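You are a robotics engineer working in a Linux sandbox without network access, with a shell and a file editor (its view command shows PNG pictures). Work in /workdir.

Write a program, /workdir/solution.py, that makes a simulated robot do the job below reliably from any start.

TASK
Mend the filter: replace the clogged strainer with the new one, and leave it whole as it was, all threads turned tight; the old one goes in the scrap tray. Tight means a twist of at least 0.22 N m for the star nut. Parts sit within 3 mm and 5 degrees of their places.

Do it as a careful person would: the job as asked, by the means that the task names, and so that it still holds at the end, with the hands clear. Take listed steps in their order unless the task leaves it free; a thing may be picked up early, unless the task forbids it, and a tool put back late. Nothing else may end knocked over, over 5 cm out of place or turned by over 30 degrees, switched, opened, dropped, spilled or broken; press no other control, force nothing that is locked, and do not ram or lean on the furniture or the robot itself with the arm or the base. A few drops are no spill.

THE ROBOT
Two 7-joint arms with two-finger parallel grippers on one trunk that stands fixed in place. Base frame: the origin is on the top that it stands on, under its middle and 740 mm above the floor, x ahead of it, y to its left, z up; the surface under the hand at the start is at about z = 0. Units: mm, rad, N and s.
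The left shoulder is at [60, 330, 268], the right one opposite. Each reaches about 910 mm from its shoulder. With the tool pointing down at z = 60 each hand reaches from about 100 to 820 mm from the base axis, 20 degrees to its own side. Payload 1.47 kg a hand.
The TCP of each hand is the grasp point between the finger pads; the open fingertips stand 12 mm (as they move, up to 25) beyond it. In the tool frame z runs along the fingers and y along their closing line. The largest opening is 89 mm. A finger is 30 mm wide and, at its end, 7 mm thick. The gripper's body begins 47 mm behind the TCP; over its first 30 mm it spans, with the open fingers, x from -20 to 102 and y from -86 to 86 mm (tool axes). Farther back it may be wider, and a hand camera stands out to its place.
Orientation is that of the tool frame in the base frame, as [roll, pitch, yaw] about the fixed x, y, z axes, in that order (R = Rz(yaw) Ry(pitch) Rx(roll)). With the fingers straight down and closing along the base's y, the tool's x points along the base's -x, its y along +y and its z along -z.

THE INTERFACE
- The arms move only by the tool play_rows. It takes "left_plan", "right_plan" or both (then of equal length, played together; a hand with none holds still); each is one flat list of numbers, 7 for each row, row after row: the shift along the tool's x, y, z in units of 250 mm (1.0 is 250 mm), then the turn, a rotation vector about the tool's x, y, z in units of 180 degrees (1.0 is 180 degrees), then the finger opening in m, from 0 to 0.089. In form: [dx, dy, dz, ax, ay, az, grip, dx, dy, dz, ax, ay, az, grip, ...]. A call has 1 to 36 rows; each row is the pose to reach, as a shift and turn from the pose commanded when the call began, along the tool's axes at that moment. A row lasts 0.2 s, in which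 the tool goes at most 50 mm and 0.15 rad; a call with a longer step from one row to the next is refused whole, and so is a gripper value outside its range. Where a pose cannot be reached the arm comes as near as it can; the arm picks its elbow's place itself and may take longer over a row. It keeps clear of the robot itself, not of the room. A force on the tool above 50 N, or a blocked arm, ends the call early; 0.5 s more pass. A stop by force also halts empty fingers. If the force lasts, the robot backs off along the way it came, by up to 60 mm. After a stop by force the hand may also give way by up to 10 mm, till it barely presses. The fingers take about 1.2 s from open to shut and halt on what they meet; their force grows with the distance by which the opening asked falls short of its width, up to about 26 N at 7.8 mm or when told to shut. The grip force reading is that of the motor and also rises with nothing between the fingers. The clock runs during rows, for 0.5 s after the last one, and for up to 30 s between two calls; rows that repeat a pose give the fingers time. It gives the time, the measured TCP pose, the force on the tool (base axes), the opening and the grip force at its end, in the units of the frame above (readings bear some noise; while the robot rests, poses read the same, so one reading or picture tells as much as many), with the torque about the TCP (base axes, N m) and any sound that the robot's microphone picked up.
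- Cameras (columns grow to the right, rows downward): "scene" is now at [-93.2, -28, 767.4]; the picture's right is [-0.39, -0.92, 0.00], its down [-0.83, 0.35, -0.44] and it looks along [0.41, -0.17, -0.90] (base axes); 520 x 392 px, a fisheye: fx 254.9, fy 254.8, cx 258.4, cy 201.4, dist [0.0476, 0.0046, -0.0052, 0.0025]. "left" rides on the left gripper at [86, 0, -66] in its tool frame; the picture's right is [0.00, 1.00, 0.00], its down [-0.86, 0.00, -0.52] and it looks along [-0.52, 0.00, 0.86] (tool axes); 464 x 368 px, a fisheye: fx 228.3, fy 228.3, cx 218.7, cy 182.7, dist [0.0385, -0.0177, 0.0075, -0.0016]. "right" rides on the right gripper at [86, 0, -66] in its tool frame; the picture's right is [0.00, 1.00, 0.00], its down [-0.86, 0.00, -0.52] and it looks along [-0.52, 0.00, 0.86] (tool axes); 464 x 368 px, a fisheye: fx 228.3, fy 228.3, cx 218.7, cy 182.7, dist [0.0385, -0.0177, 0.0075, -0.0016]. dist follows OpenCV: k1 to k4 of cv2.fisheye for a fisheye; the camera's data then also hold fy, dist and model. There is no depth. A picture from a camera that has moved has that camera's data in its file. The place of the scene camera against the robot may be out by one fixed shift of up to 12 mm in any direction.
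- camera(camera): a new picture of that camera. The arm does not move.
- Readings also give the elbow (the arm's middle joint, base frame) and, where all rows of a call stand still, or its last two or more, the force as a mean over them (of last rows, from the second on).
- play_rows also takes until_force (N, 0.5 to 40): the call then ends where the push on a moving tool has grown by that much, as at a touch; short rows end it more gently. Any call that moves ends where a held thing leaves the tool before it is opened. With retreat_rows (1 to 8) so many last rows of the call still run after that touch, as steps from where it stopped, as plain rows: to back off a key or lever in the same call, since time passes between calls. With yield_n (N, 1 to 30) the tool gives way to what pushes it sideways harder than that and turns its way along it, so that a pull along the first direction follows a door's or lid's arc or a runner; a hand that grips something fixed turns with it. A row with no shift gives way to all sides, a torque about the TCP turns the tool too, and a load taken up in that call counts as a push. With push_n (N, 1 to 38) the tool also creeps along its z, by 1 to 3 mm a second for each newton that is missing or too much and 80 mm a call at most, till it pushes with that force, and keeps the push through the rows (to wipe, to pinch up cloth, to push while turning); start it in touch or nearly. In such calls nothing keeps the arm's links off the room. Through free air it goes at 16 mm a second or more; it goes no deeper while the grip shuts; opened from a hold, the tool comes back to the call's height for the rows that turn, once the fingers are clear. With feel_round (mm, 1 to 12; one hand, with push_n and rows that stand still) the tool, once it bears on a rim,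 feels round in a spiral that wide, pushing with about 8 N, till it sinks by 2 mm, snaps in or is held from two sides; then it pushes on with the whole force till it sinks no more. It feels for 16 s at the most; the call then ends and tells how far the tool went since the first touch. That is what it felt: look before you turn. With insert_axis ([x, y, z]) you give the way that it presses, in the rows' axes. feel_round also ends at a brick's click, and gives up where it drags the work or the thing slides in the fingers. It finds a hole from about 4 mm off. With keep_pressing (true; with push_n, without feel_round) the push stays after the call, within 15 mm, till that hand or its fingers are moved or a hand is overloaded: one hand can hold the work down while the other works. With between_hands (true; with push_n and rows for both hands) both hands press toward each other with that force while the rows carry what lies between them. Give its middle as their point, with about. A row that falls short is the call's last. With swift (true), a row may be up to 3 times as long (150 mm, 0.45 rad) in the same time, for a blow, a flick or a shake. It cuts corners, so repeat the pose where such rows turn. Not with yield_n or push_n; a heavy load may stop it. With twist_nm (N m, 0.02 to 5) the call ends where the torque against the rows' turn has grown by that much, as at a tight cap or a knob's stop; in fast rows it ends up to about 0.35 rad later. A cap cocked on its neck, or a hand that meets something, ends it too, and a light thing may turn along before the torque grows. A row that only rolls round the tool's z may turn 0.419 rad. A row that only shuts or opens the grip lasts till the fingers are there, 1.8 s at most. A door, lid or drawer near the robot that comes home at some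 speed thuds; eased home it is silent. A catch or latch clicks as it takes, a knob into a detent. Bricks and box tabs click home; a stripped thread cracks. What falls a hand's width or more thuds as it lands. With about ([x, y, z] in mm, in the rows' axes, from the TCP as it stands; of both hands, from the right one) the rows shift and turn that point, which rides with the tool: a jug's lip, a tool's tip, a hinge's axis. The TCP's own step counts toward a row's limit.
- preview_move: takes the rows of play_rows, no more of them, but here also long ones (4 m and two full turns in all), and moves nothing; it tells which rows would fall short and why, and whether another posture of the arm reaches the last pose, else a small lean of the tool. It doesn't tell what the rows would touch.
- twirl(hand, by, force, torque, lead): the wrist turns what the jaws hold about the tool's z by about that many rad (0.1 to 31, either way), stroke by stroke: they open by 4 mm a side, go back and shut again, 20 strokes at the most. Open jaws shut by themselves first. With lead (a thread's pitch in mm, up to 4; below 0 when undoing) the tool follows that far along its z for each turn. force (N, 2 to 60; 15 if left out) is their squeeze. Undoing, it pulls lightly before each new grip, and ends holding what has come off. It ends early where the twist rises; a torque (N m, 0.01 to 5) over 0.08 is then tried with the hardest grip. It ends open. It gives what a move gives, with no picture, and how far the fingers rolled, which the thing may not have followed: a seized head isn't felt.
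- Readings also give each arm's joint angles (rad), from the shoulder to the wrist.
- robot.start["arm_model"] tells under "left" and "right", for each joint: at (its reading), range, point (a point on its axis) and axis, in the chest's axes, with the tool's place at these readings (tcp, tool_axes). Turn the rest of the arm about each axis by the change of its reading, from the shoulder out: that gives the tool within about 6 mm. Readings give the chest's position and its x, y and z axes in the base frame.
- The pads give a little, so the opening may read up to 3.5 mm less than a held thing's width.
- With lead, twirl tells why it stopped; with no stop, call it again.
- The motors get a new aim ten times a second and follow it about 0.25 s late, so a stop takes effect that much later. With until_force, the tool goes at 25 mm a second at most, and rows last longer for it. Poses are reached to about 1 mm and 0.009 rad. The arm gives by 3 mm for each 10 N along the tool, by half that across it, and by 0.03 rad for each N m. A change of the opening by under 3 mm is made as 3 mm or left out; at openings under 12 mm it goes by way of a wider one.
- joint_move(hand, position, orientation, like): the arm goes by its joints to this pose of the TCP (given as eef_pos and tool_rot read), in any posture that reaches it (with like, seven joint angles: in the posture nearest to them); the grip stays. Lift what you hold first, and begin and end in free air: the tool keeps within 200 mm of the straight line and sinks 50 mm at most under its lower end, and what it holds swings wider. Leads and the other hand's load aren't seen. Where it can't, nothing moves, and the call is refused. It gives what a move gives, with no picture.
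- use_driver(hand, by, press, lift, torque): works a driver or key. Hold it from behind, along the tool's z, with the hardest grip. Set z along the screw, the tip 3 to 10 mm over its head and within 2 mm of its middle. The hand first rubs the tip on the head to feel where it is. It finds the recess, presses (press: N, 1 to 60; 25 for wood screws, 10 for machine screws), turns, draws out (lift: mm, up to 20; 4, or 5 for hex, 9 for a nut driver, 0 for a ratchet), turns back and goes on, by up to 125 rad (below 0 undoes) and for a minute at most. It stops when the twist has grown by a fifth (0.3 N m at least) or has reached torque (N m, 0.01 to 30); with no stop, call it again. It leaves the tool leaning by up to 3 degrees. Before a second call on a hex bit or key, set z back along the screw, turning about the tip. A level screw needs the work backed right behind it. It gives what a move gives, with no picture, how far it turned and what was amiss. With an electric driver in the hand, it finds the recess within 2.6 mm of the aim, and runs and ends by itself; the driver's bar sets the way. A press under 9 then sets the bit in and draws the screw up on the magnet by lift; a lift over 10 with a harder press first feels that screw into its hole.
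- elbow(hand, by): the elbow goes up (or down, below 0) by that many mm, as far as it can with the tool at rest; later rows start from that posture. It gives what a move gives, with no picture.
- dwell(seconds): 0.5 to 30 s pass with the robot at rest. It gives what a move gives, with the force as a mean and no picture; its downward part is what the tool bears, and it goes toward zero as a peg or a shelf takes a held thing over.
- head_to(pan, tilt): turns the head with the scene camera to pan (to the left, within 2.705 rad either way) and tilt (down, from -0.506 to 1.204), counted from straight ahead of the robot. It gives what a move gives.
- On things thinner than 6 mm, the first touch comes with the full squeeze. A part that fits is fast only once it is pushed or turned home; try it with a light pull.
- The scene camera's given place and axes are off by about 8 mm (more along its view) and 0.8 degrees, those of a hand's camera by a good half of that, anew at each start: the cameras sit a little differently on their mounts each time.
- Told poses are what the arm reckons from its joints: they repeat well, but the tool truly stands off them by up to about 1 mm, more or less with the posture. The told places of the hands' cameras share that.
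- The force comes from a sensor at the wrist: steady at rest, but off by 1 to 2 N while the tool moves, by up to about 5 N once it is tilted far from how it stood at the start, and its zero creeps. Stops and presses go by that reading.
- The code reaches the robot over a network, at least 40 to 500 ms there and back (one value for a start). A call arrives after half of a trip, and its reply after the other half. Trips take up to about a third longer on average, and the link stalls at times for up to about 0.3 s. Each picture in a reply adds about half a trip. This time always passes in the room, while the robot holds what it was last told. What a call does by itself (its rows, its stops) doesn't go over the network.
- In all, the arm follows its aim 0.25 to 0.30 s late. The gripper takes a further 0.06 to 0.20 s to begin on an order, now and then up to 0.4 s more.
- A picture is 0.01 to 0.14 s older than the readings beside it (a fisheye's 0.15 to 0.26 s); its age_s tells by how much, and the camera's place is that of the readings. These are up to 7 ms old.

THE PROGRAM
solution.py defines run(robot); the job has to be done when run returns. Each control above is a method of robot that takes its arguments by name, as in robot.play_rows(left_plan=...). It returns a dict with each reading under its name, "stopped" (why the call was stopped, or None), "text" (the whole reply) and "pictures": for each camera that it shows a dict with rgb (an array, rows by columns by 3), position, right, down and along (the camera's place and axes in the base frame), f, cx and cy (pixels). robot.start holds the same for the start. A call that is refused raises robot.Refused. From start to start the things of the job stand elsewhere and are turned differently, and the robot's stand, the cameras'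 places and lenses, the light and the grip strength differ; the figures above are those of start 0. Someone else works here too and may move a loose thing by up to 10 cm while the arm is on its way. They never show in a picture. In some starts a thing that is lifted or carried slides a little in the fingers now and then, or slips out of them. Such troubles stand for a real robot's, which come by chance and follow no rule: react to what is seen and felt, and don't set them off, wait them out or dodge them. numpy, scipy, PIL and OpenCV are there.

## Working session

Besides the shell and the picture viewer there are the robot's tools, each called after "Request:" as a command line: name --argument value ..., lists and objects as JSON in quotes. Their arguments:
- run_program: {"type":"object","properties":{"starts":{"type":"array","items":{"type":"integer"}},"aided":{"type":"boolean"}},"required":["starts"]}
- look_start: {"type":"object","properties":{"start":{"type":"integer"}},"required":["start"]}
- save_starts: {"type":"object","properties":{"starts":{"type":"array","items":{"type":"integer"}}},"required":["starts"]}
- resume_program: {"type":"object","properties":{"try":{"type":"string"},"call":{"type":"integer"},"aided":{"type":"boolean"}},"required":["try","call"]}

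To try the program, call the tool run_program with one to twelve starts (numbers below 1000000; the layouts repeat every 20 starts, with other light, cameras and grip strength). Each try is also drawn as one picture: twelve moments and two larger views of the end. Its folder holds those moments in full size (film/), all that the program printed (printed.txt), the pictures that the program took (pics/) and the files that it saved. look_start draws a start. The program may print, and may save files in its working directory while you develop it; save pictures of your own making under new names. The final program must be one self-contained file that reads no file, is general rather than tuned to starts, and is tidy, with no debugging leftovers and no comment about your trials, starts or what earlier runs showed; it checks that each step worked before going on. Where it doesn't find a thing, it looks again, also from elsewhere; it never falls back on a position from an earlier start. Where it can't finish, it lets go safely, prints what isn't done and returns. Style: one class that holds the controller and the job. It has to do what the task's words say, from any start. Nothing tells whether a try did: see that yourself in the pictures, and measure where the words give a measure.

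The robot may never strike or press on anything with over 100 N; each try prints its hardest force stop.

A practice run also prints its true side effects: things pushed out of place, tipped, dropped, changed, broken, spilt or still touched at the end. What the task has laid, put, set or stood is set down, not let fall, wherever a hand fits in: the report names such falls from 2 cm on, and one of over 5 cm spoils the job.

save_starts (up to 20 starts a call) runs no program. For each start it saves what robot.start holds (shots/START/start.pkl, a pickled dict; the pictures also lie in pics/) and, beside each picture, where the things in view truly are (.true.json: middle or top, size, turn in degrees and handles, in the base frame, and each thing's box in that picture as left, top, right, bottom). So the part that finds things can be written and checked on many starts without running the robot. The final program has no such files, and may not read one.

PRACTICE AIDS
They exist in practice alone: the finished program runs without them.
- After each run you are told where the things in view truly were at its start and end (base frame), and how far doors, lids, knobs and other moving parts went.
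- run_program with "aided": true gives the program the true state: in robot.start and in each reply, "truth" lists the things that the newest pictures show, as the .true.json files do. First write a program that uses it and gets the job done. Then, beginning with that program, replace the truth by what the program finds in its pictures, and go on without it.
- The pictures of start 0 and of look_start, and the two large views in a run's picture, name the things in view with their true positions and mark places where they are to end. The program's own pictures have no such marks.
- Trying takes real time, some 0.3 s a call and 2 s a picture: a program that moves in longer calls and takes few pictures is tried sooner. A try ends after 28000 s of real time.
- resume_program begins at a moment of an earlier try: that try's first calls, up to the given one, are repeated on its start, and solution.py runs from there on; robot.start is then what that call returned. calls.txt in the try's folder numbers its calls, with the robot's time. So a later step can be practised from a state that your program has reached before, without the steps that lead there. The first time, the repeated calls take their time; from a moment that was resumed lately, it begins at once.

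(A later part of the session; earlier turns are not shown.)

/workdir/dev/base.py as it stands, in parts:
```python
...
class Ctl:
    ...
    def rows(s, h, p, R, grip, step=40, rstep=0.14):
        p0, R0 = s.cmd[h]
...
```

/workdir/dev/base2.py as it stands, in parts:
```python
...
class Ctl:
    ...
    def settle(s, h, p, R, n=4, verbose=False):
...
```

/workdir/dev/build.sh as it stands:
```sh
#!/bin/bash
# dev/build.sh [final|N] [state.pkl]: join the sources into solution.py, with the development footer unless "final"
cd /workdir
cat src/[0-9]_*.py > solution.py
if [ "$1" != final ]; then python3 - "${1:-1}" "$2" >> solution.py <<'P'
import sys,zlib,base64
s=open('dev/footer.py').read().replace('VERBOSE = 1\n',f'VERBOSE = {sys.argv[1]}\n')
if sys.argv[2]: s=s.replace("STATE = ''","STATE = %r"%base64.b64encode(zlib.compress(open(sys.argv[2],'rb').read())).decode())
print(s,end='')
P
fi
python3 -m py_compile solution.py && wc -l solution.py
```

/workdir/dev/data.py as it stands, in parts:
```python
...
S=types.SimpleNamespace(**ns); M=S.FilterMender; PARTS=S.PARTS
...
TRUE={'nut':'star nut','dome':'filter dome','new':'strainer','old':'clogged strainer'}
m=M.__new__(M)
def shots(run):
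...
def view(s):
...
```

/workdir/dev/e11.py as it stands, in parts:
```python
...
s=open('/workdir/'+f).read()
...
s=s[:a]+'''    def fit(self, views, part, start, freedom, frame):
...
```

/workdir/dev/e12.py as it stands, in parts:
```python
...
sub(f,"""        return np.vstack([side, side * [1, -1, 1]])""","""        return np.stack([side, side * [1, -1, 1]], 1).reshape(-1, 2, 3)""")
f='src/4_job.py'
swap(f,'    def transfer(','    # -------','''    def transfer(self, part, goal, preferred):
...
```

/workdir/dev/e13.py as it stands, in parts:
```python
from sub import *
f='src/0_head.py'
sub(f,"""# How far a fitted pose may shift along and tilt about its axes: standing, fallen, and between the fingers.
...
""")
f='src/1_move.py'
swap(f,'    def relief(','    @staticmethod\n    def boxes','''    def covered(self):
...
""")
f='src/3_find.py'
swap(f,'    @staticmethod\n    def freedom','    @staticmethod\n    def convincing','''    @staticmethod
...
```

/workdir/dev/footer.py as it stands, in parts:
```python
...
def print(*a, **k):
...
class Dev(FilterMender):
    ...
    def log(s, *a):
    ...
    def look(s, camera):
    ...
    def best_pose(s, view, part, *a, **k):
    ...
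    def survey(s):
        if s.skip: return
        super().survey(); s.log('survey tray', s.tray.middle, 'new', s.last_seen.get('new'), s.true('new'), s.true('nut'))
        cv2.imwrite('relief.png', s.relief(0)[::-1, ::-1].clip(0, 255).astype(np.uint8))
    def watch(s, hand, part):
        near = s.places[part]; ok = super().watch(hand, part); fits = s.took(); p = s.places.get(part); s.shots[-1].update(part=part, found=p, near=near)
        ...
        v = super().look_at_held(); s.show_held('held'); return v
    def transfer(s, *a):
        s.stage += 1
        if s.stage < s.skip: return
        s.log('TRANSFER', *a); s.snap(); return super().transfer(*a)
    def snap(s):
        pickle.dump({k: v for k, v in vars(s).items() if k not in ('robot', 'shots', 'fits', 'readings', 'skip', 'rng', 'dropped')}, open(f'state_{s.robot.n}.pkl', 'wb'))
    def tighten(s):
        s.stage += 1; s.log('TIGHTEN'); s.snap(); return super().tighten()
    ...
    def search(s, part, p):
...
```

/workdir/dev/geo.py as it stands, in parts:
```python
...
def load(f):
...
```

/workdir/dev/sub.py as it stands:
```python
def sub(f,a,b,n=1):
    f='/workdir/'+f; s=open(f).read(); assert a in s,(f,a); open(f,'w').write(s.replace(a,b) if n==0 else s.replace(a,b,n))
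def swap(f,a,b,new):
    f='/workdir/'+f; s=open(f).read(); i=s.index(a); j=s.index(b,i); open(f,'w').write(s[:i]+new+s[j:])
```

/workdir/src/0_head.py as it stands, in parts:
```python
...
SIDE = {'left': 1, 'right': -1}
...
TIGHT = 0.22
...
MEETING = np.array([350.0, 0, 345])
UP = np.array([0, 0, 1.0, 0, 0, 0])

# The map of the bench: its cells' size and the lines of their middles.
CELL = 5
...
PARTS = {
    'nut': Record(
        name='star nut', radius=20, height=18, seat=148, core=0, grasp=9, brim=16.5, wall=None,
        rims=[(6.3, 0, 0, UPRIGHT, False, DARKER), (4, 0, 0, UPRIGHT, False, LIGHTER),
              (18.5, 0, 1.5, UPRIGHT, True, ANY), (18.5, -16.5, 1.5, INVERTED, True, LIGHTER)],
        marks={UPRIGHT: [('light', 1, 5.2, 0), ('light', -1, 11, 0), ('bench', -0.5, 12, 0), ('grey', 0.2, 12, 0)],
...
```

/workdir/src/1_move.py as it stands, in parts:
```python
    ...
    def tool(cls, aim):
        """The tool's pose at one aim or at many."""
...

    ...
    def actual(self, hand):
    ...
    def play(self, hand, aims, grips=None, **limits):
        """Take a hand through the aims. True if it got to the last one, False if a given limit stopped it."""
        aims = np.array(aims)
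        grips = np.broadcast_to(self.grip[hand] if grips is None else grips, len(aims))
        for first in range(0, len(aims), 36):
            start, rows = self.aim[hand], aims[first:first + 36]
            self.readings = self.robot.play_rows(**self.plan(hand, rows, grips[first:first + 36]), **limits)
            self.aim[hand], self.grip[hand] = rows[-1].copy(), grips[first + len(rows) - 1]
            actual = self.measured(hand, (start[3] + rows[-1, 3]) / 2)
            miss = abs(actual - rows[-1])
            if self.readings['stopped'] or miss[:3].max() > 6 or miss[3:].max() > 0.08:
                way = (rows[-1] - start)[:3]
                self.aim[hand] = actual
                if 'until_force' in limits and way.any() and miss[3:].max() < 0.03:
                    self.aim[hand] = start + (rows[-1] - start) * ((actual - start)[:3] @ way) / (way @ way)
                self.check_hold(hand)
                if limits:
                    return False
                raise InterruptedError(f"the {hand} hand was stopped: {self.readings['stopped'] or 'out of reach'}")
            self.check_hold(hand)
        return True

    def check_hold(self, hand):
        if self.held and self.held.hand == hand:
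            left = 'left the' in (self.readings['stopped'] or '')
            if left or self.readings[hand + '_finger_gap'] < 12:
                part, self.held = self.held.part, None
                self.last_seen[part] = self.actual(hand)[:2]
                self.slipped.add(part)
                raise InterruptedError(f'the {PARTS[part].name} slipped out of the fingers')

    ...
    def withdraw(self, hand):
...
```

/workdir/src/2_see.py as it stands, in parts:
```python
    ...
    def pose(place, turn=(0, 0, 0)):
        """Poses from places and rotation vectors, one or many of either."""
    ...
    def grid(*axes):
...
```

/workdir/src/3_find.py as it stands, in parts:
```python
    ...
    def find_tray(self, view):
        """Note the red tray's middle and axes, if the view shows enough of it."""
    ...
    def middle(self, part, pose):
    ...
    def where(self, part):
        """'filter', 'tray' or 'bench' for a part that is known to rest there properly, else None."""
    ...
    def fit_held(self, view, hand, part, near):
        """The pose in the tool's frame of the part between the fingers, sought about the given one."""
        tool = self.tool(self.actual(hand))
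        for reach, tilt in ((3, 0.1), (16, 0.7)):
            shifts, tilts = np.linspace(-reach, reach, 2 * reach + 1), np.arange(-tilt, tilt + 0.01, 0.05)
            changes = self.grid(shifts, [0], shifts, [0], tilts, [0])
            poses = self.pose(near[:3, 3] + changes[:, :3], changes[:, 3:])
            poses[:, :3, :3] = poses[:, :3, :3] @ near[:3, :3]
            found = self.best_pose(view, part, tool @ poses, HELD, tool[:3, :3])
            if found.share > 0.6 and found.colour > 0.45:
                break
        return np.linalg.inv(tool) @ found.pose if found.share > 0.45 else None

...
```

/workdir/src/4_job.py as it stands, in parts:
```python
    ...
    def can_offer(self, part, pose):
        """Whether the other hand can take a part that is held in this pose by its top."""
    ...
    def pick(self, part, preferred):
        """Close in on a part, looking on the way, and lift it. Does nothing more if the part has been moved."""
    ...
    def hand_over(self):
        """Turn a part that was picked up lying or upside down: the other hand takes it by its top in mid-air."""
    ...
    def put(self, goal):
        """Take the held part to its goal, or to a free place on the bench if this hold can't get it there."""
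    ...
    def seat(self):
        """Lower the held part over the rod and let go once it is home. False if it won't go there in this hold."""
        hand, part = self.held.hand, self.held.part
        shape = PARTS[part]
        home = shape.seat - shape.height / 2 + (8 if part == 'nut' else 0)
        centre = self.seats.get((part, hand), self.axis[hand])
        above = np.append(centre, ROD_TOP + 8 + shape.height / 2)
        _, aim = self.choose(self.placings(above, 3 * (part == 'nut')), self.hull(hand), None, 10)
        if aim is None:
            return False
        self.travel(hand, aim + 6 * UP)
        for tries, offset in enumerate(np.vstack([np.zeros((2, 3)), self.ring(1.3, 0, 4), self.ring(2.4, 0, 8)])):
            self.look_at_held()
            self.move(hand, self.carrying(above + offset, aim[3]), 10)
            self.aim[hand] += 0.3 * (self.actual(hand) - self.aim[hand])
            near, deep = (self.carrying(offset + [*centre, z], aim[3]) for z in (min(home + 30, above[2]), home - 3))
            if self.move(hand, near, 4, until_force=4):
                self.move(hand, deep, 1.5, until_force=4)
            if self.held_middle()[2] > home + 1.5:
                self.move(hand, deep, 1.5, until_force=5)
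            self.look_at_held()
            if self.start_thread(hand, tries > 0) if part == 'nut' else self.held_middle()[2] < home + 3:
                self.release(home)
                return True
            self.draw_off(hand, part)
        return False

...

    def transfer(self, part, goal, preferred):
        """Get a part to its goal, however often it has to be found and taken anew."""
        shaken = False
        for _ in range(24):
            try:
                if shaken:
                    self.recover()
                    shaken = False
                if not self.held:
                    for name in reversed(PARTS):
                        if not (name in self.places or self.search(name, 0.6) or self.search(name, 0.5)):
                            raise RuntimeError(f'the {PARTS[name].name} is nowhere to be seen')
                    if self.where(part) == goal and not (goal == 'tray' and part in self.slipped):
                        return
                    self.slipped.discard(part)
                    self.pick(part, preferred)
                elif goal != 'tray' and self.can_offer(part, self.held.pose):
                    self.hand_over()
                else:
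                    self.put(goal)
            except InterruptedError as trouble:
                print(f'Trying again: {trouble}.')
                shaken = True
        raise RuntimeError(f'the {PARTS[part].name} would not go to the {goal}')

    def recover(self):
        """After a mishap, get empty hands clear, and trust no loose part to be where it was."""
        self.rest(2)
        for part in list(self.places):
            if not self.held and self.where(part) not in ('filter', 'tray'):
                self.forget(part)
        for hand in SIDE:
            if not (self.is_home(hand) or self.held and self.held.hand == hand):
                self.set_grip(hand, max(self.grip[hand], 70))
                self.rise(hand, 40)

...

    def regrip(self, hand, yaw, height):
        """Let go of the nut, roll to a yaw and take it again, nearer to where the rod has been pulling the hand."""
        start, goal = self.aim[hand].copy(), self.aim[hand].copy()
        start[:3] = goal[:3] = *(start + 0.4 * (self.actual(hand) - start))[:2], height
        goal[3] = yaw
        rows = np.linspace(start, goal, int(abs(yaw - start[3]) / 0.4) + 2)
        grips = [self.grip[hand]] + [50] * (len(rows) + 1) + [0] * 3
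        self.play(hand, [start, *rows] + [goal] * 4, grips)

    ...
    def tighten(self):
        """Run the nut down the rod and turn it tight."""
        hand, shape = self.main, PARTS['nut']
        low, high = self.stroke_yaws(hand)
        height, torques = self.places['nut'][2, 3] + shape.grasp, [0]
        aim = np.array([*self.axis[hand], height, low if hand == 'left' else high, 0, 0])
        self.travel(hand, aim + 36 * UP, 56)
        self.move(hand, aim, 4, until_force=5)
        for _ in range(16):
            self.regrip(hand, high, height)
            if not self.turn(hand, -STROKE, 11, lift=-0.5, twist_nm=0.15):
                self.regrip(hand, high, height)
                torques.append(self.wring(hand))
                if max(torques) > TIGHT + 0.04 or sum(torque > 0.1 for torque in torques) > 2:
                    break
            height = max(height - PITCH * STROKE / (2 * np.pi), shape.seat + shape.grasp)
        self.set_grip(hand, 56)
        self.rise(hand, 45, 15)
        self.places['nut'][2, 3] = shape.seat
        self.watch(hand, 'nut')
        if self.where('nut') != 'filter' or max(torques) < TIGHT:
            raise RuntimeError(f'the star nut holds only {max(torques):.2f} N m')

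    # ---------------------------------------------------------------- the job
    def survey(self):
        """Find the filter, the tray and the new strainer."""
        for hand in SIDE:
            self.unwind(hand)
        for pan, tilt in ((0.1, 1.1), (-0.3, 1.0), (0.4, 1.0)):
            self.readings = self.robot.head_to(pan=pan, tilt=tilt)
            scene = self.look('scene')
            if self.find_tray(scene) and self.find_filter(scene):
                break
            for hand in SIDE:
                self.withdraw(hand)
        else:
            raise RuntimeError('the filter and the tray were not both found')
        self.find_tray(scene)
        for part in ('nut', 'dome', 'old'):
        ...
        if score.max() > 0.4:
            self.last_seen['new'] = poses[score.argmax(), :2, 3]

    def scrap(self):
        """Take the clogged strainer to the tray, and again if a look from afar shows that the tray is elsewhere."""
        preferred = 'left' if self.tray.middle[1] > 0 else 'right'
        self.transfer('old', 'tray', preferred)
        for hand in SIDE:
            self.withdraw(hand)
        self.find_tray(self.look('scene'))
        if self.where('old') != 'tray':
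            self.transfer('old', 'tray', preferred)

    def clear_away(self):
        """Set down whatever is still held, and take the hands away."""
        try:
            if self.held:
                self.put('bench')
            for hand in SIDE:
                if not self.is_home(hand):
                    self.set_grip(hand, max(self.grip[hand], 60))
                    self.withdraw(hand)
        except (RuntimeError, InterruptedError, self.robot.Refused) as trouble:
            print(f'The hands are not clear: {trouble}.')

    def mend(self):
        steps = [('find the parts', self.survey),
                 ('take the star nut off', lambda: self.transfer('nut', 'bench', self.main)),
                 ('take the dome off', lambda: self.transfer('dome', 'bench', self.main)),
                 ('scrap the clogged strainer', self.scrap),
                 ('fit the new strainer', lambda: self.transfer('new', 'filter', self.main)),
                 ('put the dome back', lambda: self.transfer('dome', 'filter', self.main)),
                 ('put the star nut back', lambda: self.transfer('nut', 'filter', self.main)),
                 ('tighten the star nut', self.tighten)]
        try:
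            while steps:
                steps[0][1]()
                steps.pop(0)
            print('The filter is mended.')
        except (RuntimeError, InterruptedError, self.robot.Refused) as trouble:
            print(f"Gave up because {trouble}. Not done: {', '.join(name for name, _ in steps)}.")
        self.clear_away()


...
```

```bash
cd /workdir/dev && python3 - <<'E'
from sub import *
sub('src/1_move.py',"""            miss = abs(actual - rows[-1])
            if self.readings['stopped'] or miss[:3].max() > 6 or miss[3:].max() > 0.08:
                way = (rows[-1] - start)[:3]
""","""            miss, way = abs(actual - rows[-1]), (rows[-1] - start)[:3]
            if self.readings['stopped'] or miss[:3].max() > 6 + 0.02 * np.linalg.norm(way) or miss[3:].max() > 0.08:
""")
sub('src/1_move.py',"            self.aim[hand] += 0.3 * (self.actual(hand) - self.aim[hand])\n","            self.settle(hand)\n")
sub('src/4_job.py',"            self.aim[hand] += 0.3 * (self.actual(hand) - self.aim[hand])\n","            self.settle(hand)\n")
sub('src/1_move.py',"    def check_hold(self","""    def settle(self, hand):
        \"\"\"Draw the aim toward the measured pose, which scatters about it, so that relative moves don't drift.\"\"\"
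        miss = self.actual(hand) - self.aim[hand]
        self.aim[hand] += miss - 0.7 * np.clip(miss, -SCATTER, SCATTER)

    def check_hold(self""")
sub('src/0_head.py',"UP = np.array([0, 0, 1.0, 0, 0, 0])\n","UP = np.array([0, 0, 1.0, 0, 0, 0])\nSCATTER = np.repeat([1.5, 0.009], 3)\n")
swap('src/4_job.py',"    def transfer(self","    def recover(self",'''    def transfer(self, part, goal, preferred=None):
        """Do the next thing that gets a part to its goal, once every part has been seen. True if it is there."""
        if not self.held:
            for name in reversed(PARTS):
                if not (name in self.places or self.search(name, 0.6) or self.search(name, 0.5)):
                    raise RuntimeError(f'the {PARTS[name].name} is nowhere to be seen')
            if self.where(part) == goal and not (goal == 'tray' and part in self.slipped):
                return True
            self.slipped.discard(part)
            self.pick(part, preferred or self.main)
        elif goal != 'tray' and self.can_offer(part, self.held.pose):
            self.hand_over()
        else:
            self.put(goal)
        return False

''')
sub('src/4_job.py','''        """Run the nut down the rod and turn it tight."""
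''','''        """Run the nut down the rod and turn it tight. True if it is then seen on its seat."""
        if not self.transfer('nut', 'filter'):
            return False
''')
sub('src/4_job.py','''        self.places['nut'][2, 3] = shape.seat
        self.watch(hand, 'nut')
        if self.where('nut') != 'filter' or max(torques) < TIGHT:
            raise RuntimeError(f'the star nut holds only {max(torques):.2f} N m')
''','''        if max(torques) < TIGHT:
            raise RuntimeError(f'the star nut holds only {max(torques):.2f} N m')
        self.places['nut'][2, 3] = shape.seat
        return self.watch(hand, 'nut') and self.where('nut') == 'filter'
''')
sub('src/4_job.py','''            self.last_seen['new'] = poses[score.argmax(), :2, 3]
''','''            self.last_seen['new'] = poses[score.argmax(), :2, 3]
        return True
''')
swap('src/4_job.py',"    def scrap(self","    def clear_away",'''    def scrap(self):
        """Get the clogged strainer into the tray. True once a look from afar bears out where the tray is."""
        if not self.transfer('old', 'tray', 'left' if self.tray.middle[1] > 0 else 'right'):
            return False
        for hand in SIDE:
            self.withdraw(hand)
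        self.find_tray(self.look('scene'))
        return self.where('old') == 'tray'

    def persist(self, step, *arguments):
        """Go on with a step, recovering from each mishap, till it reports that it is done."""
        shaken = False
        for _ in range(24):
            try:
                if shaken:
                    self.recover()
                    shaken = False
                if step(*arguments):
                    return
            except InterruptedError as trouble:
                print(f'Trying again: {trouble}.')
                shaken = True
        raise RuntimeError('the step keeps failing')

''')
swap('src/4_job.py',"        steps = [('find the parts'","        self.clear_away()",'''        steps = [('find the parts', self.survey),
                 ('take the star nut off', self.transfer, 'nut', 'bench'),
                 ('take the dome off', self.transfer, 'dome', 'bench'),
                 ('scrap the clogged strainer', self.scrap),
                 ('fit the new strainer', self.transfer, 'new', 'filter'),
                 ('put the dome back', self.transfer, 'dome', 'filter'),
                 ('put the star nut back', self.transfer, 'nut', 'filter'),
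                 ('tighten the star nut', self.tighten)]
        try:
            while steps:
                self.persist(*steps[0][1:])
                steps.pop(0)
            print('The filter is mended.')
        except (RuntimeError, self.robot.Refused) as trouble:
            print(f"Gave up because {trouble}. Not done: {', '.join(step[0] for step in steps)}.")
''')
# dev hooks
swap('dev/footer.py',"    def transfer(s, *a):","    def snap(s)",'''    def persist(s, step, *a):
        s.stage += step.__name__ != 'survey'
        if s.stage < s.skip: return
        s.log('STEP', step.__name__, *a)
        if s.stage: s.snap()
        return super().persist(step, *a)
''')
swap('dev/footer.py',"    def tighten(s):","    def regrip","")
sub('dev/footer.py',"        if s.skip: return\n        super().survey();","        super().survey();")
sub('dev/footer.py',"clip(0, 255).astype(np.uint8))\n","clip(0, 255).astype(np.uint8)); return True\n")
E
cd .. && dev/build.sh 1 && awk 'length>120{print FILENAME": "FNR": "length}' src/*.py; grep -n "def seat" -A26 src/4_job.py | head -5; grep -h "held nut\|thread" runs/033_start10[0159]/log.txt | sed 's/  */ /g' | cut -c1-170 | tail -32
```

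```text
1448 solution.py
219:    def seat(self):
220-        """Lower the held part over the rod and let go once it is home. False if it won't go there in this hold."""
221-        hand, part = self.held.hand, self.held.part
222-        shape = PARTS[part]
223-        home = shape.seat - shape.height / 2 + (8 if part == 'nut' else 0)
#118 t=219 held nut [1.22 0.02 8.16] [-0.2 -0.31] mid [318.05 -89.82 35.54] true None gap 39.6 26.9 F [ 0.5 -0.35 -0.19] [(0.84, 0.85)]
#266 t=432 held nut [-2.2 0.02 10.94] [1.09 0.24] mid [239.68 53.35 161.57] true None gap 39.6 27.3 F [ 0.64 -0.18 -0.33] [(0.92, 0.69)]
#271 t=438 held nut [-1.18 0.07 10.01] [0.87 0.31] mid [239.45 48.59 148.77] true None gap 39.6 27.4 F [ 0.6 -0.14 0.09] [(0.88, 0.69)]
#273 t=443 thread False False None
#276 t=445 held nut [-3.11 0.67 11.89] [1.82 0.3 ] mid [240.13 50.72 161.85] true None gap 39.6 27.2 F [ 0.77 -0.18 -0.67] [(0.8, 0.68)]
#281 t=452 held nut [-3.04 0. 11.85] [2.11 0.31] mid [240.11 50.1 147.06] true None gap 39.6 27.5 F [0.53 0.2 0.09] [(0.79, 0.67)]
#284 t=463 thread True True None
#280 t=546 held nut [-0.57 0.52 9.95] [1.47 0.2 ] mid [289.48 100.84 162.66] true None gap 39.6 27.1 F [-0.69 0.07 0.22] [(0.88, 0.61)]
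#285 t=554 held nut [0.42 0.47 8.73] [1.24 0.17] mid [289.73 98.12 149.78] true None gap 39.6 27.0 F [-0.5 0.84 0.3 ] [(0.91, 0.6)]
#287 t=560 thread False False None
#290 t=563 held nut [-0.58 0.05 9.87] [1.62 0.28] mid [290.49 98.84 163.12] true None gap 39.6 27.4 F [-0.72 0.33 0.01] [(0.79, 0.75)]
#295 t=572 held nut [0.42 0.37 9.48] [1.4 0.27] mid [289.91 98.58 148.94] true None gap 39.6 26.6 F [-0.6 0.69 0.49] [(0.92, 0.6)]
#298 t=582 thread True True None
#119 t=239 held nut [ 1.56 -0.68 7.52] [-1.33 0.25] mid [158.91 -9.96 35.88] true None gap 39.6 26.7 F [ 0.3 0.05 -0.09] [(0.81, 0.78)]
#269 t=483 held nut [-0.13 -0.59 9.28] [ 1.76 -0.17] mid [240.77 199.38 163.63] true None gap 39.6 26.8 F [ 0.43 -0.16 -0.1 ] [(0.85, 0.5)]
#275 t=491 held nut [ 1.85 -0.78 7.62] [ 1.02 -0.22] mid [240.81 196.61 151.24] true None gap 39.6 27.4 F [0.28 0.01 0.17] [(0.77, 0.51)]
#277 t=497 thread False False None
#280 t=500 held nut [-2.09 -0.4 10.59] [ 1.73 -0.29] mid [243.84 200.26 160.55] true None gap 39.6 27.1 F [ 0.53 -0.06 -0.09] [(0.75, 0.6)]
#285 t=508 held nut [-0.07 -0.48 9.2 ] [ 1.61 -0.35] mid [241.51 196.85 149.6 ] true None gap 39.6 26.7 F [ 0.31 -0.15 0.34] [(0.81, 0.5)]
#288 t=522 thread True True None
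#119 t=247 held nut [ 2.1 -0.29 7.14] [-0.48 -0.17] mid [158.84 11.86 36.36] true None gap 39.8 26.6 F [-0.03 0.25 -0.41] [(0.86, 0.74)]
#266 t=502 held nut [-1.46 0.21 11.43] [1.07 0.07] mid [289.27 51.61 161.57] true None gap 39.8 28.0 F [-0.35 0.14 -0.25] [(0.8, 0.54)]
#271 t=510 held nut [-0.42 0.36 10.67] [1.04 0.03] mid [289.96 48.28 148.72] true None gap 39.8 28.0 F [-0.28 0.38 0.26] [(0.79, 0.54)]
#273 t=516 thread False False None
#276 t=519 held nut [ 0.58 -0. 9.57] [0.03 0.02] mid [288.56 47.63 165.34] true None gap 39.8 27.7 F [-0.24 0.22 -0.33] [(0.78, 0.69)]
#281 t=527 held nut [-0.41 0.28 10.55] [ 0.63 -0.02] mid [289.58 50.66 145.65] true None gap 39.8 28.2 F [-0.39 0.04 0.19] [(0.86, 0.55)]
#284 t=550 thread True True None
```

```bash
cd /workdir/dev && cat > t28.py <<'E'
from data import *
def fit_held(view,tool,part,near,stages):
    for xs,reach,tilt,need in stages:
        shifts,tilts=np.linspace(-reach,reach,2*reach+1),np.arange(-tilt,tilt+0.01,0.05)
        ch=m.grid(np.arange(-xs,xs+1),[0],shifts,[0],tilts,[0]); poses=m.pose(near[:3,3]+ch[:,:3],ch[:,3:]); poses[:,:3,:3]=poses[:,:3,:3]@near[:3,:3]
        f=m.best_pose(view,part,tool@poses,S.HELD,tool[:3,:3])
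        if f.share>need and f.colour>0.45: break
    return f
for run in ['024_start3','024_start5','024_start7','024_start8','024_start10','024_start11','024_start12','029_start28','030_start30']:
    sh=shots(run); first=None
    for s in sh:
        h=s['held']
        if not h or h['hand']!=s['camera'] or h['part']!='nut': first=None; continue
        if first is None: first=h['pose']
        v=view(s); t=np.array(s['true']['nut']['centre']); T=s['tool']; out=[]
        tr=(np.linalg.inv(T)@np.append(t,1))[:3]-[0,0,9]
        for st in ([(3,3,.1,.6)],[(0,3,.1,.6)]):
            f=fit_held(v,T,'nut',first,st); out.append('%s %.2f'%((np.linalg.inv(T)@f.pose)[[0,2],3].round(1),f.share))
        print(run[4:],s['n'],'first',first[[0,2],3].round(1),'true',tr[[0,2]].round(1),out,'bias',h['bias'][[0,2]].round(1))
E
python3 t28.py
```

```text
start3 112 first [-0.3  8.8] true [0.2 9.3] ['[0.7 7.6] 0.79', '[-0.3  8.5] 0.81'] bias [ 0. -0.]
start3 259 first [0.2 9.2] true [0.8 9.1] ['[-0.8 10.4] 0.83', '[0.2 9.5] 0.85'] bias [-1.   0.9]
start3 264 first [0.2 9.2] true [0.6 9.1] ['[0.2 9.2] 0.77', '[0.2 9.2] 0.77'] bias [-1.   0.9]
start5 114 first [-0.5  8.6] true [0.8 9. ] ['[1.5 8.2] 0.83', '[-0.5 10. ] 0.79'] bias [ 0. -0.]
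start5 262 first [0.4 9. ] true [-0.5  9.5] ['[-0.6 10.3] 0.84', '[0.4 9.4] 0.86'] bias [-0.  0.]
start5 267 first [0.4 9. ] true [-0.  9.] ['[2.4 7.6] 0.80', '[0.4 9.3] 0.76'] bias [-0.  0.]
start7 334 first [-0.5  9. ] true [-1.   9.9] ['[-1.5 11.1] 0.87', '[-0.5 10.2] 0.90'] bias [ 0. -0.]
start7 339 first [-0.5  9. ] true [-0.9  9.8] ['[-0.5 10. ] 0.84', '[-0.5 10. ] 0.84'] bias [ 0. -0.]
start7 342 first [-0.5  9. ] true [-1.1  9.6] ['[-0.5 10. ] 0.89', '[-0.5 10. ] 0.89'] bias [ 0. -0.]
start7 347 first [-0.5  9. ] true [-0.9  9.2] ['[-1.5 10.9] 0.78', '[-0.5 10. ] 0.81'] bias [ 0. -0.]
start8 112 first [0.6 9.3] true [ 0.1 10. ] ['[0.6 9.7] 0.84', '[0.6 9.7] 0.84'] bias [ 0. -0.]
start8 257 first [0.5 8.2] true [0.4 8.2] ['[-0.5  8.4] 0.87', '[0.5 7.5] 0.85'] bias [-1.  1.]
start8 262 first [0.5 8.2] true [-0.2  9.2] ['[2.5 6.2] 0.77', '[0.5 7.9] 0.80'] bias [-1.  1.]
start8 265 first [0.5 8.2] true [0.4 9. ] ['[-0.5  8.2] 0.84', '[0.5 7.3] 0.81'] bias [-1.  1.]
start8 270 first [0.5 8.2] true [-0.3  9.2] ['[3.5 5.1] 0.81', '[0.5 7.6] 0.81'] bias [-1.  1.]
start10 111 first [0.8 8.8] true [0.  9.8] ['[0.8 8.9] 0.84', '[0.8 8.9] 0.84'] bias [ 1.  -0.9]
start10 257 first [0.3 8.6] true [-0.2  8.6] ['[0.3 8.7] 0.86', '[0.3 8.7] 0.86'] bias [-0.  0.]
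start10 262 first [0.3 8.6] true [-0.6  8.3] ['[1.3 7.8] 0.80', '[0.3 8.7] 0.83'] bias [-0.  0.]
start11 111 first [0.2 9.2] true [0.5 9.3] ['[-1.7 11.2] 0.81', '[0.2 9.5] 0.81'] bias [ 3.  -2.4]
start11 271 first [-0.5  9.3] true [-0.2  9.6] ['[-0.5  9.6] 0.82', '[-0.5  9.6] 0.82'] bias [-1.   0.9]
start11 276 first [-0.5  9.3] true [-0.3  9. ] ['[0.5 9.2] 0.74', '[-0.5 10. ] 0.69'] bias [-1.   0.9]
start12 112 first [-0.6  8.5] true [-0.3  8.9] ['[-1.5  9.7] 0.82', '[-0.6  8.8] 0.83'] bias [ 0. -0.]
start12 352 first [-0.7  9.6] true [ 0.3 10.1] ['[0.3 9.1] 0.86', '[-0.7 10. ] 0.87'] bias [-1.   0.9]
start12 358 first [-0.7  9.6] true [0.7 9.3] ['[2.3 7.9] 0.73', '[-0.7 10.4] 0.70'] bias [-1.   0.9]
start28 153 first [-28.4  19. ] true [-23.   11.4] ['[-27.5  17.3] 0.53', '[-28.4  18.2] 0.56'] bias [0. 0.]
start28 170 first [-28.4  19. ] true [ 0.3 12.8] ['[-26.4  24.9] 0.50', '[-28.4  21.4] 0.47'] bias [0. 0.]
start28 644 first [-0.1  9.4] true [0.2 9.4] ['[0.9 9.1] 0.83', '[-0.  10.1] 0.81'] bias [ 1.  -0.9]
start28 650 first [-0.1  9.4] true [1.2 9.5] ['[1.9 8.4] 0.84', '[-0.  10.2] 0.86'] bias [ 1.  -0.9]
start30 161 first [-7.6 11.8] true [-17.6   3.5] ['[-7.6 12.7] 0.89', '[-7.6 12.7] 0.89'] bias [ 9.  -7.4]
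start30 549 first [0.1 8.6] true [-0.1  8.1] ['[1.1 6.9] 0.79', '[0.1 7.8] 0.83'] bias [ 0. -0.]
start30 554 first [0.1 8.6] true [0.3 8.4] ['[-0.8  9.8] 0.81', '[0.1 8.9] 0.84'] bias [ 0. -0.]
```

```bash
cd /workdir/dev && cat > t29.py <<'E'
from data import *
for d in sorted(glob.glob('/workdir/runs/0[12]*/shots.pkl')+glob.glob('/workdir/runs/030*/shots.pkl')):
    try: sh=pickle.load(open(d,'rb'))
    except Exception: continue
    first=None
    for s in sh:
        h=s.get('held')
        if not h or h['hand']!=s['camera'] or not s.get('truth') or 'tool' not in s: first=None; continue
        t=[t for t in s['truth'] if t['name']==TRUE[h['part']]]
        if not t: continue
        tr=(np.linalg.inv(s['tool'])@np.append(t[0]['centre'],1))[:3]
        if first is None:
            g=PARTS[h['part']]; first=np.array([0,0,g.grasp+g.height/2])
            if abs(tr-first).max()>12: first=tr
        if abs(tr-first).max()>2.2: print(d[14:25],s['n'],h['part'],first.round(1),'->',tr.round(1),t[0]['tilt'],'toolz',s['tool'][2,2].round(2)); first=tr
E
python3 t29.py | head -50
```

```text
016_start0/ 129 nut [ 0.  0. 18.] -> [-3.   0.5 21.6] 0 toolz -1.0
016_start0/ 155 nut [ 0.  0. 18.] -> [-3.  -0.2 22.1] 0 toolz -1.0
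016_start0/ 181 nut [ 0.  0. 18.] -> [-2.5  0.  21.8] 0 toolz -1.0
016_start0/ 207 nut [ 0.  0. 18.] -> [-2.1 -0.2 21.8] 0 toolz -1.0
016_start0/ 233 nut [ 0.  0. 18.] -> [-2.7 -0.2 21.9] 0 toolz -1.0
016_start0/ 259 nut [ 0.  0. 18.] -> [-2.6 -0.2 22.2] 0 toolz -1.0
016_start0/ 285 nut [ 0.  0. 18.] -> [-3.4  0.2 21.8] 0 toolz -1.0
016_start0/ 311 nut [ 0.  0. 18.] -> [-2.7  0.1 21.7] 1 toolz -1.0
016_start0/ 337 nut [ 0.  0. 18.] -> [-3.1  0.2 21.5] 0 toolz -1.0
016_start0/ 363 nut [ 0.  0. 18.] -> [-3.4 -0.2 21.2] 0 toolz -1.0
016_start0/ 389 nut [ 0.  0. 18.] -> [-2.2 -0.5 21.5] 0 toolz -1.0
016_start1/ 130 nut [ 0.  0. 18.] -> [-3.   1.6 21.4] 1 toolz -1.0
016_start1/ 156 nut [ 0.  0. 18.] -> [-2.7  1.8 22. ] 0 toolz -1.0
016_start1/ 182 nut [ 0.  0. 18.] -> [-2.9  1.  21.4] 0 toolz -1.0
016_start1/ 208 nut [ 0.  0. 18.] -> [-3.3  1.7 21.4] 0 toolz -1.0
016_start1/ 234 nut [ 0.  0. 18.] -> [-3.1  1.1 21.3] 0 toolz -1.0
016_start1/ 260 nut [ 0.  0. 18.] -> [-3.   1.8 21.3] 0 toolz -1.0
016_start1/ 286 nut [ 0.  0. 18.] -> [-2.4  1.7 22. ] 0 toolz -1.0
016_start1/ 312 nut [ 0.  0. 18.] -> [-3.3  1.2 21.7] 0 toolz -1.0
016_start1/ 338 nut [ 0.  0. 18.] -> [-2.3  1.2 22.2] 0 toolz -1.0
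016_start1/ 364 nut [ 0.  0. 18.] -> [-3.8  0.8 21.4] 0 toolz -1.0
016_start1/ 390 nut [ 0.  0. 18.] -> [-3.3  1.2 21.9] 0 toolz -1.0
017_start2/ 104 nut [ 0.  0. 18.] -> [-1.1 -0.2 25. ] 1 toolz -1.0
017_start2/ 292 dome [ 0.  0. 37.] -> [-2.8 -0.6 38. ] 180 toolz -1.0
022_start1/ 70 nut [ 0.  0. 18.] -> [ 0.3 -0.8 25.6] 1 toolz -1.0
022_start1/ 141 old [  9.6 -60.2 269.1] -> [-109.9  113.2   20.7] 0 toolz -1.0
022_start1/ 194 dome [-159.2  -70.2  299.9] -> [-20.9  24.8  66.5] 0 toolz -1.0
024_start12 140 dome [ 0.  0. 37.] -> [-0.  -0.1 40.2] 0 toolz -1.0
024_start12 305 dome [ 0.  0. 37.] -> [ 2.4 -0.5 38.4] 6 toolz -0.99
024_start4/ 270 new [-6.1  0.3  8.5] -> [ 0.7 -1.  36.4] 179 toolz -1.0
024_start6/ 234 dome [ 0.  0. 37.] -> [ 2.3  0.9 37.7] 0 toolz -1.0
024_start7/ 171 old [ 0.  0. 36.] -> [-2.4 -0.2 35.9] 0 toolz -1.0
024_start7/ 276 dome [-2.7  0.1 -1.4] -> [ 1.2 -0.1 40.3] 2 toolz -1.0
024_start9/ 168 old [ 0.  0. 36.] -> [ 2.5  0.7 35.6] 0 toolz -1.0
024_start9/ 201 new [ 0.  0. 36.] -> [ 2.6  0.4 36.2] 0 toolz -1.0
027_start14 230 nut [-17.8  -0.8   5.8] -> [ 0.   0.5 26. ] 178 toolz -1.0
027_start14 258 nut [ 0.  0. 18.] -> [-1.4 -0.4 23.5] 180 toolz -1.0
027_start14 276 nut [-1.4 -0.4 23.5] -> [ 0.7  0.  27.1] 0 toolz -1.0
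029_start27 497 dome [-2.6 -0.1 12.4] -> [ 0.9  1.3 40.2] 0 toolz -1.0
029_start28 170 nut [-23.   -0.7  20.4] -> [ 0.3 -0.1 21.8] 82 toolz -1.0
029_start28 498 new [-7.1 -0.5 11.5] -> [ 0.4  0.7 35. ] 1 toolz -1.0
029_start28 583 dome [-2.1  0.4 11.2] -> [ 1.  -0.3 39.2] 0 toolz -1.0
030_start29 185 nut [-15.8   0.   12.5] -> [-0.1 -0.6 26.4] 1 toolz -1.0
030_start30 262 dome [-1.2  0.3 12. ] -> [ 0.3 -0.2 39.4] 0 toolz -1.0
030_start30 480 dome [-3.1  0.4 11.7] -> [ 5.9 -0.1 46.5] 4 toolz -1.0
030_start31 218 dome [ 0.  0. 37.] -> [-0.1  0.6 39.8] 1 toolz -1.0
030_start31 395 new [-9.3  0.7 12.6] -> [-0.5 -0.2 34.8] 180 toolz -1.0
```

```bash
cd /workdir/dev && python3 - <<'E'
from sub import *
sub('src/3_find.py','''        for reach, tilt in ((3, 0.1), (16, 0.7)):
            shifts, tilts = np.linspace(-reach, reach, 2 * reach + 1), np.arange(-tilt, tilt + 0.01, 0.05)
            changes = self.grid(shifts, [0], shifts, [0], tilts, [0])
''','''        for across, along, tilt in ((0, 9, 0.1) if part == 'nut' else (3, 3, 0.1), (16, 16, 0.7)):
            tilts = np.arange(-tilt, tilt + 0.01, 0.05)
            changes = self.grid(range(-across, across + 1), [0], range(-along, along + 1), [0], tilts, [0])
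''')
sub('src/3_find.py','''        """The pose in the tool's frame of the part between the fingers, sought about the given one."""
''','''        """The pose in the tool's frame of the part between the fingers, sought about the given one.

        The nut is too small to show its distance well, so it is first taken to have slid only along the fingers.
        """
''')
sub('dev/t28.py','[(0,3,.1,.6)]','[(0,9,.1,.6)]')
E
python3 t28.py | awk '{$3=$4=$5="";print}' | cut -c1-90 | head -34; cd ..; dev/build.sh 1
```

```text
start3 112    true [0.2 9.3] ['[0.7 7.6] 0.79', '[-0.3 8.5] 0.81'] bias [ 0. -0.]
start3 259    true [0.8 9.1] ['[-0.8 10.4] 0.83', '[0.2 9.5] 0.85'] bias [-1. 0.9]
start3 264    true [0.6 9.1] ['[0.2 9.2] 0.77', '[0.2 9.2] 0.78'] bias [-1. 0.9]
start5 114    true [0.8 9. ] ['[1.5 8.2] 0.83', '[-0.5 10. ] 0.79'] bias [ 0. -0.]
start5 262    ] true [-0.5 9.5] ['[-0.6 10.3] 0.84', '[0.4 9.4] 0.86'] bias [-0. 0.]
start5 267    ] true [-0. 9.] ['[2.4 7.6] 0.80', '[0.4 9.3] 0.76'] bias [-0. 0.]
start7 334    ] true [-1. 9.9] ['[-1.5 11.1] 0.87', '[-0.5 10.2] 0.90'] bias [ 0. -0.]
start7 339    ] true [-0.9 9.8] ['[-0.5 10. ] 0.84', '[-0.5 10. ] 0.84'] bias [ 0. -0.]
start7 342    ] true [-1.1 9.6] ['[-0.5 10. ] 0.89', '[-0.5 10. ] 0.89'] bias [ 0. -0.]
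start7 347    ] true [-0.9 9.2] ['[-1.5 10.9] 0.78', '[-0.5 10. ] 0.81'] bias [ 0. -0.]
start8 112    true [ 0.1 10. ] ['[0.6 9.7] 0.84', '[0.6 9.7] 0.84'] bias [ 0. -0.]
start8 257    true [0.4 8.2] ['[-0.5 8.4] 0.87', '[0.5 7.5] 0.85'] bias [-1. 1.]
start8 262    true [-0.2 9.2] ['[2.5 6.2] 0.77', '[0.5 7.9] 0.80'] bias [-1. 1.]
start8 265    true [0.4 9. ] ['[-0.5 8.2] 0.84', '[0.5 7.3] 0.81'] bias [-1. 1.]
start8 270    true [-0.3 9.2] ['[3.5 5.1] 0.81', '[0.5 7.6] 0.81'] bias [-1. 1.]
start10 111    true [0. 9.8] ['[0.8 8.9] 0.84', '[0.8 8.9] 0.84'] bias [ 1. -0.9]
start10 257    true [-0.2 8.6] ['[0.3 8.7] 0.86', '[0.3 8.7] 0.86'] bias [-0. 0.]
start10 262    true [-0.6 8.3] ['[1.3 7.8] 0.80', '[0.3 8.7] 0.83'] bias [-0. 0.]
start11 111    true [0.5 9.3] ['[-1.7 11.2] 0.81', '[0.2 9.5] 0.81'] bias [ 3. -2.4]
start11 271    true [-0.2 9.6] ['[-0.5 9.6] 0.82', '[-0.5 9.6] 0.82'] bias [-1. 0.9]
start11 276    true [-0.3 9. ] ['[0.5 9.2] 0.74', '[-0.5 10. ] 0.69'] bias [-1. 0.9]
start12 112    true [-0.3 8.9] ['[-1.5 9.7] 0.82', '[-0.6 8.8] 0.84'] bias [ 0. -0.]
start12 352    true [ 0.3 10.1] ['[0.3 9.1] 0.86', '[-0.7 10. ] 0.87'] bias [-1. 0.9]
start12 358    true [0.7 9.3] ['[2.3 7.9] 0.73', '[-0.7 10.4] 0.70'] bias [-1. 0.9]
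start28 153    ] true [-23. 11.4] ['[-27.5 17.3] 0.53', '[-28.4 18.2] 0.59'] bias [0. 0.]
start28 170    ] true [ 0.3 12.8] ['[-26.4 24.9] 0.50', '[-28.4 21.4] 0.47'] bias [0. 0.]
start28 644    true [0.2 9.4] ['[0.9 9.1] 0.83', '[-0. 10.1] 0.81'] bias [ 1. -0.9]
start28 650    true [1.2 9.5] ['[1.9 8.4] 0.84', '[-0. 10.2] 0.86'] bias [ 1. -0.9]
start30 161    true [-17.6 3.5] ['[-7.6 12.7] 0.89', '[-7.6 12.7] 0.89'] bias [ 9. -7.4]
start30 549    true [-0.1 8.1] ['[1.1 6.9] 0.79', '[0.1 7.8] 0.83'] bias [ 0. -0.]
start30 554    true [0.3 8.4] ['[-0.8 9.8] 0.81', '[0.1 8.9] 0.84'] bias [ 0. -0.]
1451 solution.py
```

Request:
run_program --starts '[110,111,112,113,114,115,116,117,118,119]'

```text
start 110: the program ran to its end; ended at 652 s after 331 calls; force stops 0; side effects: none; picture: runs/035_start110/film.png
truly, at the start (base frame, mm): strainer middle [155.0, 60.0, 36.0], turned -73.0 degrees; filter dome middle [240.0, 50.0, 85.0], turned -90.0 degrees; star nut middle [240.0, 50.0, 139.0], turned -90.0 degrees; clogged strainer middle [240.0, 50.0, 76.0], turned -90.0 degrees; scrap top [270.0, -310.0, 4.0], turned -90.0 degrees; leaflet middle [483.0, 124.0, 133.0], turned -109.0 degrees; scrap tray middle [270.0, -310.0, 18.0], turned -90.0 degrees
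truly, at the end (base frame, mm): strainer middle [240.0, 50.0, 76.0], turned -74.0 degrees; filter dome middle [239.0, 50.0, 85.0], turned -87.0 degrees; star nut middle [240.0, 50.0, 139.0], turned -109.0 degrees; clogged strainer middle [275.0, -316.0, 40.0], turned -163.0 degrees; scrap top [270.0, -310.0, 4.0], turned -90.0 degrees; scrap tray middle [270.0, -310.0, 18.0], turned -90.0 degrees; parts tub middle [550.0, 500.0, 35.0], turned -3.0 degrees; leaflet middle [483.0, 124.0, 133.0], turned -109.0 degrees

start 111: the program ran to its end; ended at 589 s after 324 calls; force stops 0; side effects: none; picture: runs/035_start111/film.png
truly, at the start (base frame, mm): strainer middle [146.0, 191.0, 36.0], turned -104.0 degrees; filter dome middle [290.0, 50.0, 85.0], turned -90.0 degrees; star nut middle [290.0, 50.0, 139.0], turned -90.0 degrees; clogged strainer middle [290.0, 50.0, 76.0], turned -90.0 degrees; scrap top [320.0, -310.0, 4.0], turned -90.0 degrees; leaflet middle [533.0, 103.0, 133.0], turned -107.0 degrees; scrap tray middle [320.0, -310.0, 18.0], turned -90.0 degrees
truly, at the end (base frame, mm): strainer middle [289.0, 50.0, 76.0], turned -104.0 degrees; filter dome middle [289.0, 50.0, 85.0], turned -90.0 degrees; star nut middle [290.0, 50.0, 139.0], turned -112.0 degrees; clogged strainer middle [324.0, -307.0, 40.0], turned -108.0 degrees; scrap top [320.0, -310.0, 4.0], turned -90.0 degrees; scrap tray middle [320.0, -310.0, 18.0], turned -90.0 degrees; parts tub middle [600.0, 500.0, 35.0], turned -3.0 degrees

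start 112: the program ran to its end; ended at 930 s after 441 calls; force stops 0; side effects: none; picture: runs/035_start112/film.png
truly, at the start (base frame, mm): strainer middle [339.0, 140.0, 36.0], turned -100.0 degrees; filter dome middle [290.0, 50.0, 85.0], turned -90.0 degrees; star nut middle [290.0, 50.0, 139.0], turned -90.0 degrees; clogged strainer middle [290.0, 50.0, 76.0], turned -90.0 degrees; scrap top [320.0, -310.0, 4.0], turned -90.0 degrees; leaflet middle [582.0, 134.0, 133.0], turned -84.0 degrees; scrap tray middle [320.0, -310.0, 18.0], turned -90.0 degrees
truly, at the end (base frame, mm): strainer middle [290.0, 50.0, 76.0], turned 109.0 degrees; filter dome middle [663.0, -131.0, 28.0], turned 14.0 degrees; star nut middle [160.0, 10.0, 9.0], turned 113.0 degrees; clogged strainer middle [330.0, -305.0, 40.0], turned -100.0 degrees; scrap top [319.0, -312.0, 4.0], turned -90.0 degrees; scrap tray middle [319.0, -312.0, 18.0], turned -90.0 degrees; parts tub middle [600.0, 500.0, 35.0], turned -3.0 degrees

start 113: the program ran to its end; ended at 1019 s after 563 calls; force stops 0; side effects: none; picture: runs/035_start113/film.png
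truly, at the start (base frame, mm): strainer middle [348.0, 255.0, 36.0], turned 99.0 degrees; filter dome middle [290.0, 150.0, 85.0], turned -90.0 degrees; star nut middle [290.0, 150.0, 139.0], turned -90.0 degrees; clogged strainer middle [290.0, 150.0, 76.0], turned -90.0 degrees; scrap top [320.0, -210.0, 4.0], turned -90.0 degrees; leaflet middle [540.0, 20.0, 133.0], turned -88.0 degrees; scrap tray middle [320.0, -210.0, 18.0], turned -90.0 degrees
truly, at the end (base frame, mm): strainer middle [446.0, 265.0, 36.0], turned 105.0 degrees; filter dome middle [439.0, 330.0, 45.0], turned -67.0 degrees; star nut middle [219.0, 10.0, 9.0], turned 170.0 degrees; clogged strainer middle [321.0, -204.0, 40.0], turned -97.0 degrees; scrap top [320.0, -210.0, 4.0], turned -90.0 degrees; scrap tray middle [320.0, -210.0, 18.0], turned -90.0 degrees

start 114: the program ran to its end; ended at 649 s after 337 calls; force stops 0; side effects: none; picture: runs/035_start114/film.png
truly, at the start (base frame, mm): strainer middle [218.0, 168.0, 36.0], turned 44.0 degrees; filter dome middle [290.0, 0.0, 85.0], turned -90.0 degrees; star nut middle [290.0, 0.0, 139.0], turned -90.0 degrees; clogged strainer middle [290.0, 0.0, 76.0], turned -90.0 degrees; scrap top [320.0, -360.0, 4.0], turned -90.0 degrees; leaflet middle [564.0, 90.0, 133.0], turned -85.0 degrees; scrap tray middle [320.0, -360.0, 18.0], turned -90.0 degrees
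truly, at the end (base frame, mm): strainer middle [290.0, 0.0, 76.0], turned 44.0 degrees; filter dome middle [289.0, 0.0, 85.0], turned -90.0 degrees; star nut middle [290.0, 0.0, 139.0], turned -113.0 degrees; clogged strainer middle [318.0, -353.0, 40.0], turned -148.0 degrees; scrap top [320.0, -360.0, 4.0], turned -90.0 degrees; scrap tray middle [320.0, -360.0, 18.0], turned -90.0 degrees; parts tub middle [600.0, 450.0, 35.0], turned -3.0 degrees

start 115: the program ran to its end; ended at 566 s after 317 calls; force stops 0; side effects: none; picture: runs/035_start115/film.png
truly, at the start (base frame, mm): strainer middle [247.0, 327.0, 36.0], turned -160.0 degrees; filter dome middle [240.0, 200.0, 85.0], turned -90.0 degrees; star nut middle [240.0, 200.0, 139.0], turned -90.0 degrees; clogged strainer middle [240.0, 200.0, 76.0], turned -90.0 degrees; scrap top [270.0, -160.0, 4.0], turned -90.0 degrees; leaflet middle [537.0, 158.0, 133.0], turned -85.0 degrees; scrap tray middle [270.0, -160.0, 18.0], turned -90.0 degrees
truly, at the end (base frame, mm): strainer middle [239.0, 200.0, 76.0], turned 178.0 degrees; filter dome middle [239.0, 200.0, 85.0], turned -90.0 degrees; star nut middle [240.0, 200.0, 139.0], turned -114.0 degrees; clogged strainer middle [272.0, -161.0, 40.0], turned -90.0 degrees; scrap top [270.0, -160.0, 4.0], turned -90.0 degrees; scrap tray middle [270.0, -160.0, 18.0], turned -90.0 degrees

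start 116: the program ran to its end; ended at 540 s after 313 calls; force stops 0; side effects: none; picture: runs/035_start116/film.png
truly, at the start (base frame, mm): strainer middle [376.0, 407.0, 36.0], turned -124.0 degrees; filter dome middle [290.0, 150.0, 85.0], turned -90.0 degrees; star nut middle [290.0, 150.0, 139.0], turned -90.0 degrees; clogged strainer middle [290.0, 150.0, 76.0], turned -90.0 degrees; scrap top [320.0, -210.0, 4.0], turned -90.0 degrees; leaflet middle [527.0, 126.0, 133.0], turned -107.0 degrees
truly, at the end (base frame, mm): strainer middle [290.0, 151.0, 76.0], turned -161.0 degrees; filter dome middle [291.0, 149.0, 85.0], turned -90.0 degrees; star nut middle [290.0, 150.0, 139.0], turned -134.0 degrees; clogged strainer middle [320.0, -208.0, 40.0], turned -90.0 degrees; scrap top [320.0, -210.0, 4.0], turned -90.0 degrees; scrap tray middle [320.0, -210.0, 18.0], turned -90.0 degrees

start 117: the program ran to its end; ended at 627 s after 333 calls; force stops 0; side effects: none; picture: runs/035_start117/film.png
truly, at the start (base frame, mm): strainer middle [204.0, 370.0, 36.0], turned -50.0 degrees; filter dome middle [290.0, 200.0, 85.0], turned -90.0 degrees; star nut middle [290.0, 200.0, 139.0], turned -90.0 degrees; clogged strainer middle [290.0, 200.0, 76.0], turned -90.0 degrees; scrap top [320.0, -160.0, 4.0], turned -90.0 degrees; leaflet middle [541.0, 166.0, 133.0], turned -97.0 degrees; scrap tray middle [320.0, -160.0, 18.0], turned -90.0 degrees
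truly, at the end (base frame, mm): strainer middle [290.0, 200.0, 76.0], turned -88.0 degrees; filter dome middle [290.0, 201.0, 85.0], turned -90.0 degrees; star nut middle [290.0, 200.0, 139.0], turned -136.0 degrees; clogged strainer middle [325.0, -165.0, 40.0], turned -97.0 degrees; scrap top [320.0, -160.0, 4.0], turned -90.0 degrees; scrap tray middle [320.0, -160.0, 18.0], turned -90.0 degrees

start 118: the program ran to its end; ended at 540 s after 329 calls; force stops 0; side effects: none; picture: runs/035_start118/film.png
truly, at the start (base frame, mm): strainer middle [186.0, 14.0, 36.0], turned -123.0 degrees; filter dome middle [240.0, 100.0, 85.0], turned -90.0 degrees; star nut middle [240.0, 100.0, 139.0], turned -90.0 degrees; clogged strainer middle [240.0, 100.0, 76.0], turned -90.0 degrees; scrap top [270.0, -260.0, 4.0], turned -90.0 degrees; leaflet middle [522.0, 102.0, 133.0], turned -93.0 degrees; scrap tray middle [270.0, -260.0, 18.0], turned -90.0 degrees
truly, at the end (base frame, mm): strainer middle [240.0, 100.0, 76.0], turned -153.0 degrees; filter dome middle [239.0, 100.0, 85.0], turned -87.0 degrees; star nut middle [240.0, 100.0, 139.0], turned -148.0 degrees; clogged strainer middle [271.0, -255.0, 40.0], turned -93.0 degrees; scrap top [270.0, -260.0, 4.0], turned -90.0 degrees; scrap tray middle [270.0, -260.0, 18.0], turned -90.0 degrees; parts tub middle [550.0, 550.0, 35.0], turned -3.0 degrees

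start 119: the program ran to its end; ended at 607 s after 311 calls; force stops 0; side effects: none; picture: runs/035_start119/film.png
truly, at the start (base frame, mm): strainer middle [291.0, 333.0, 36.0], turned -13.0 degrees; filter dome middle [290.0, 50.0, 85.0], turned -90.0 degrees; star nut middle [290.0, 50.0, 139.0], turned -90.0 degrees; clogged strainer middle [290.0, 50.0, 76.0], turned -90.0 degrees; scrap top [320.0, -310.0, 4.0], turned -90.0 degrees; leaflet middle [516.0, 39.0, 133.0], turned -75.0 degrees
truly, at the end (base frame, mm): strainer middle [290.0, 50.0, 76.0], turned -37.0 degrees; filter dome middle [289.0, 49.0, 85.0], turned -90.0 degrees; star nut middle [290.0, 50.0, 139.0], turned -118.0 degrees; clogged strainer middle [327.0, -303.0, 40.0], turned -108.0 degrees; scrap top [320.0, -310.0, 4.0], turned -90.0 degrees; scrap tray middle [320.0, -310.0, 18.0], turned -90.0 degrees; parts tub middle [600.0, 500.0, 35.0], turned -3.0 degrees
```

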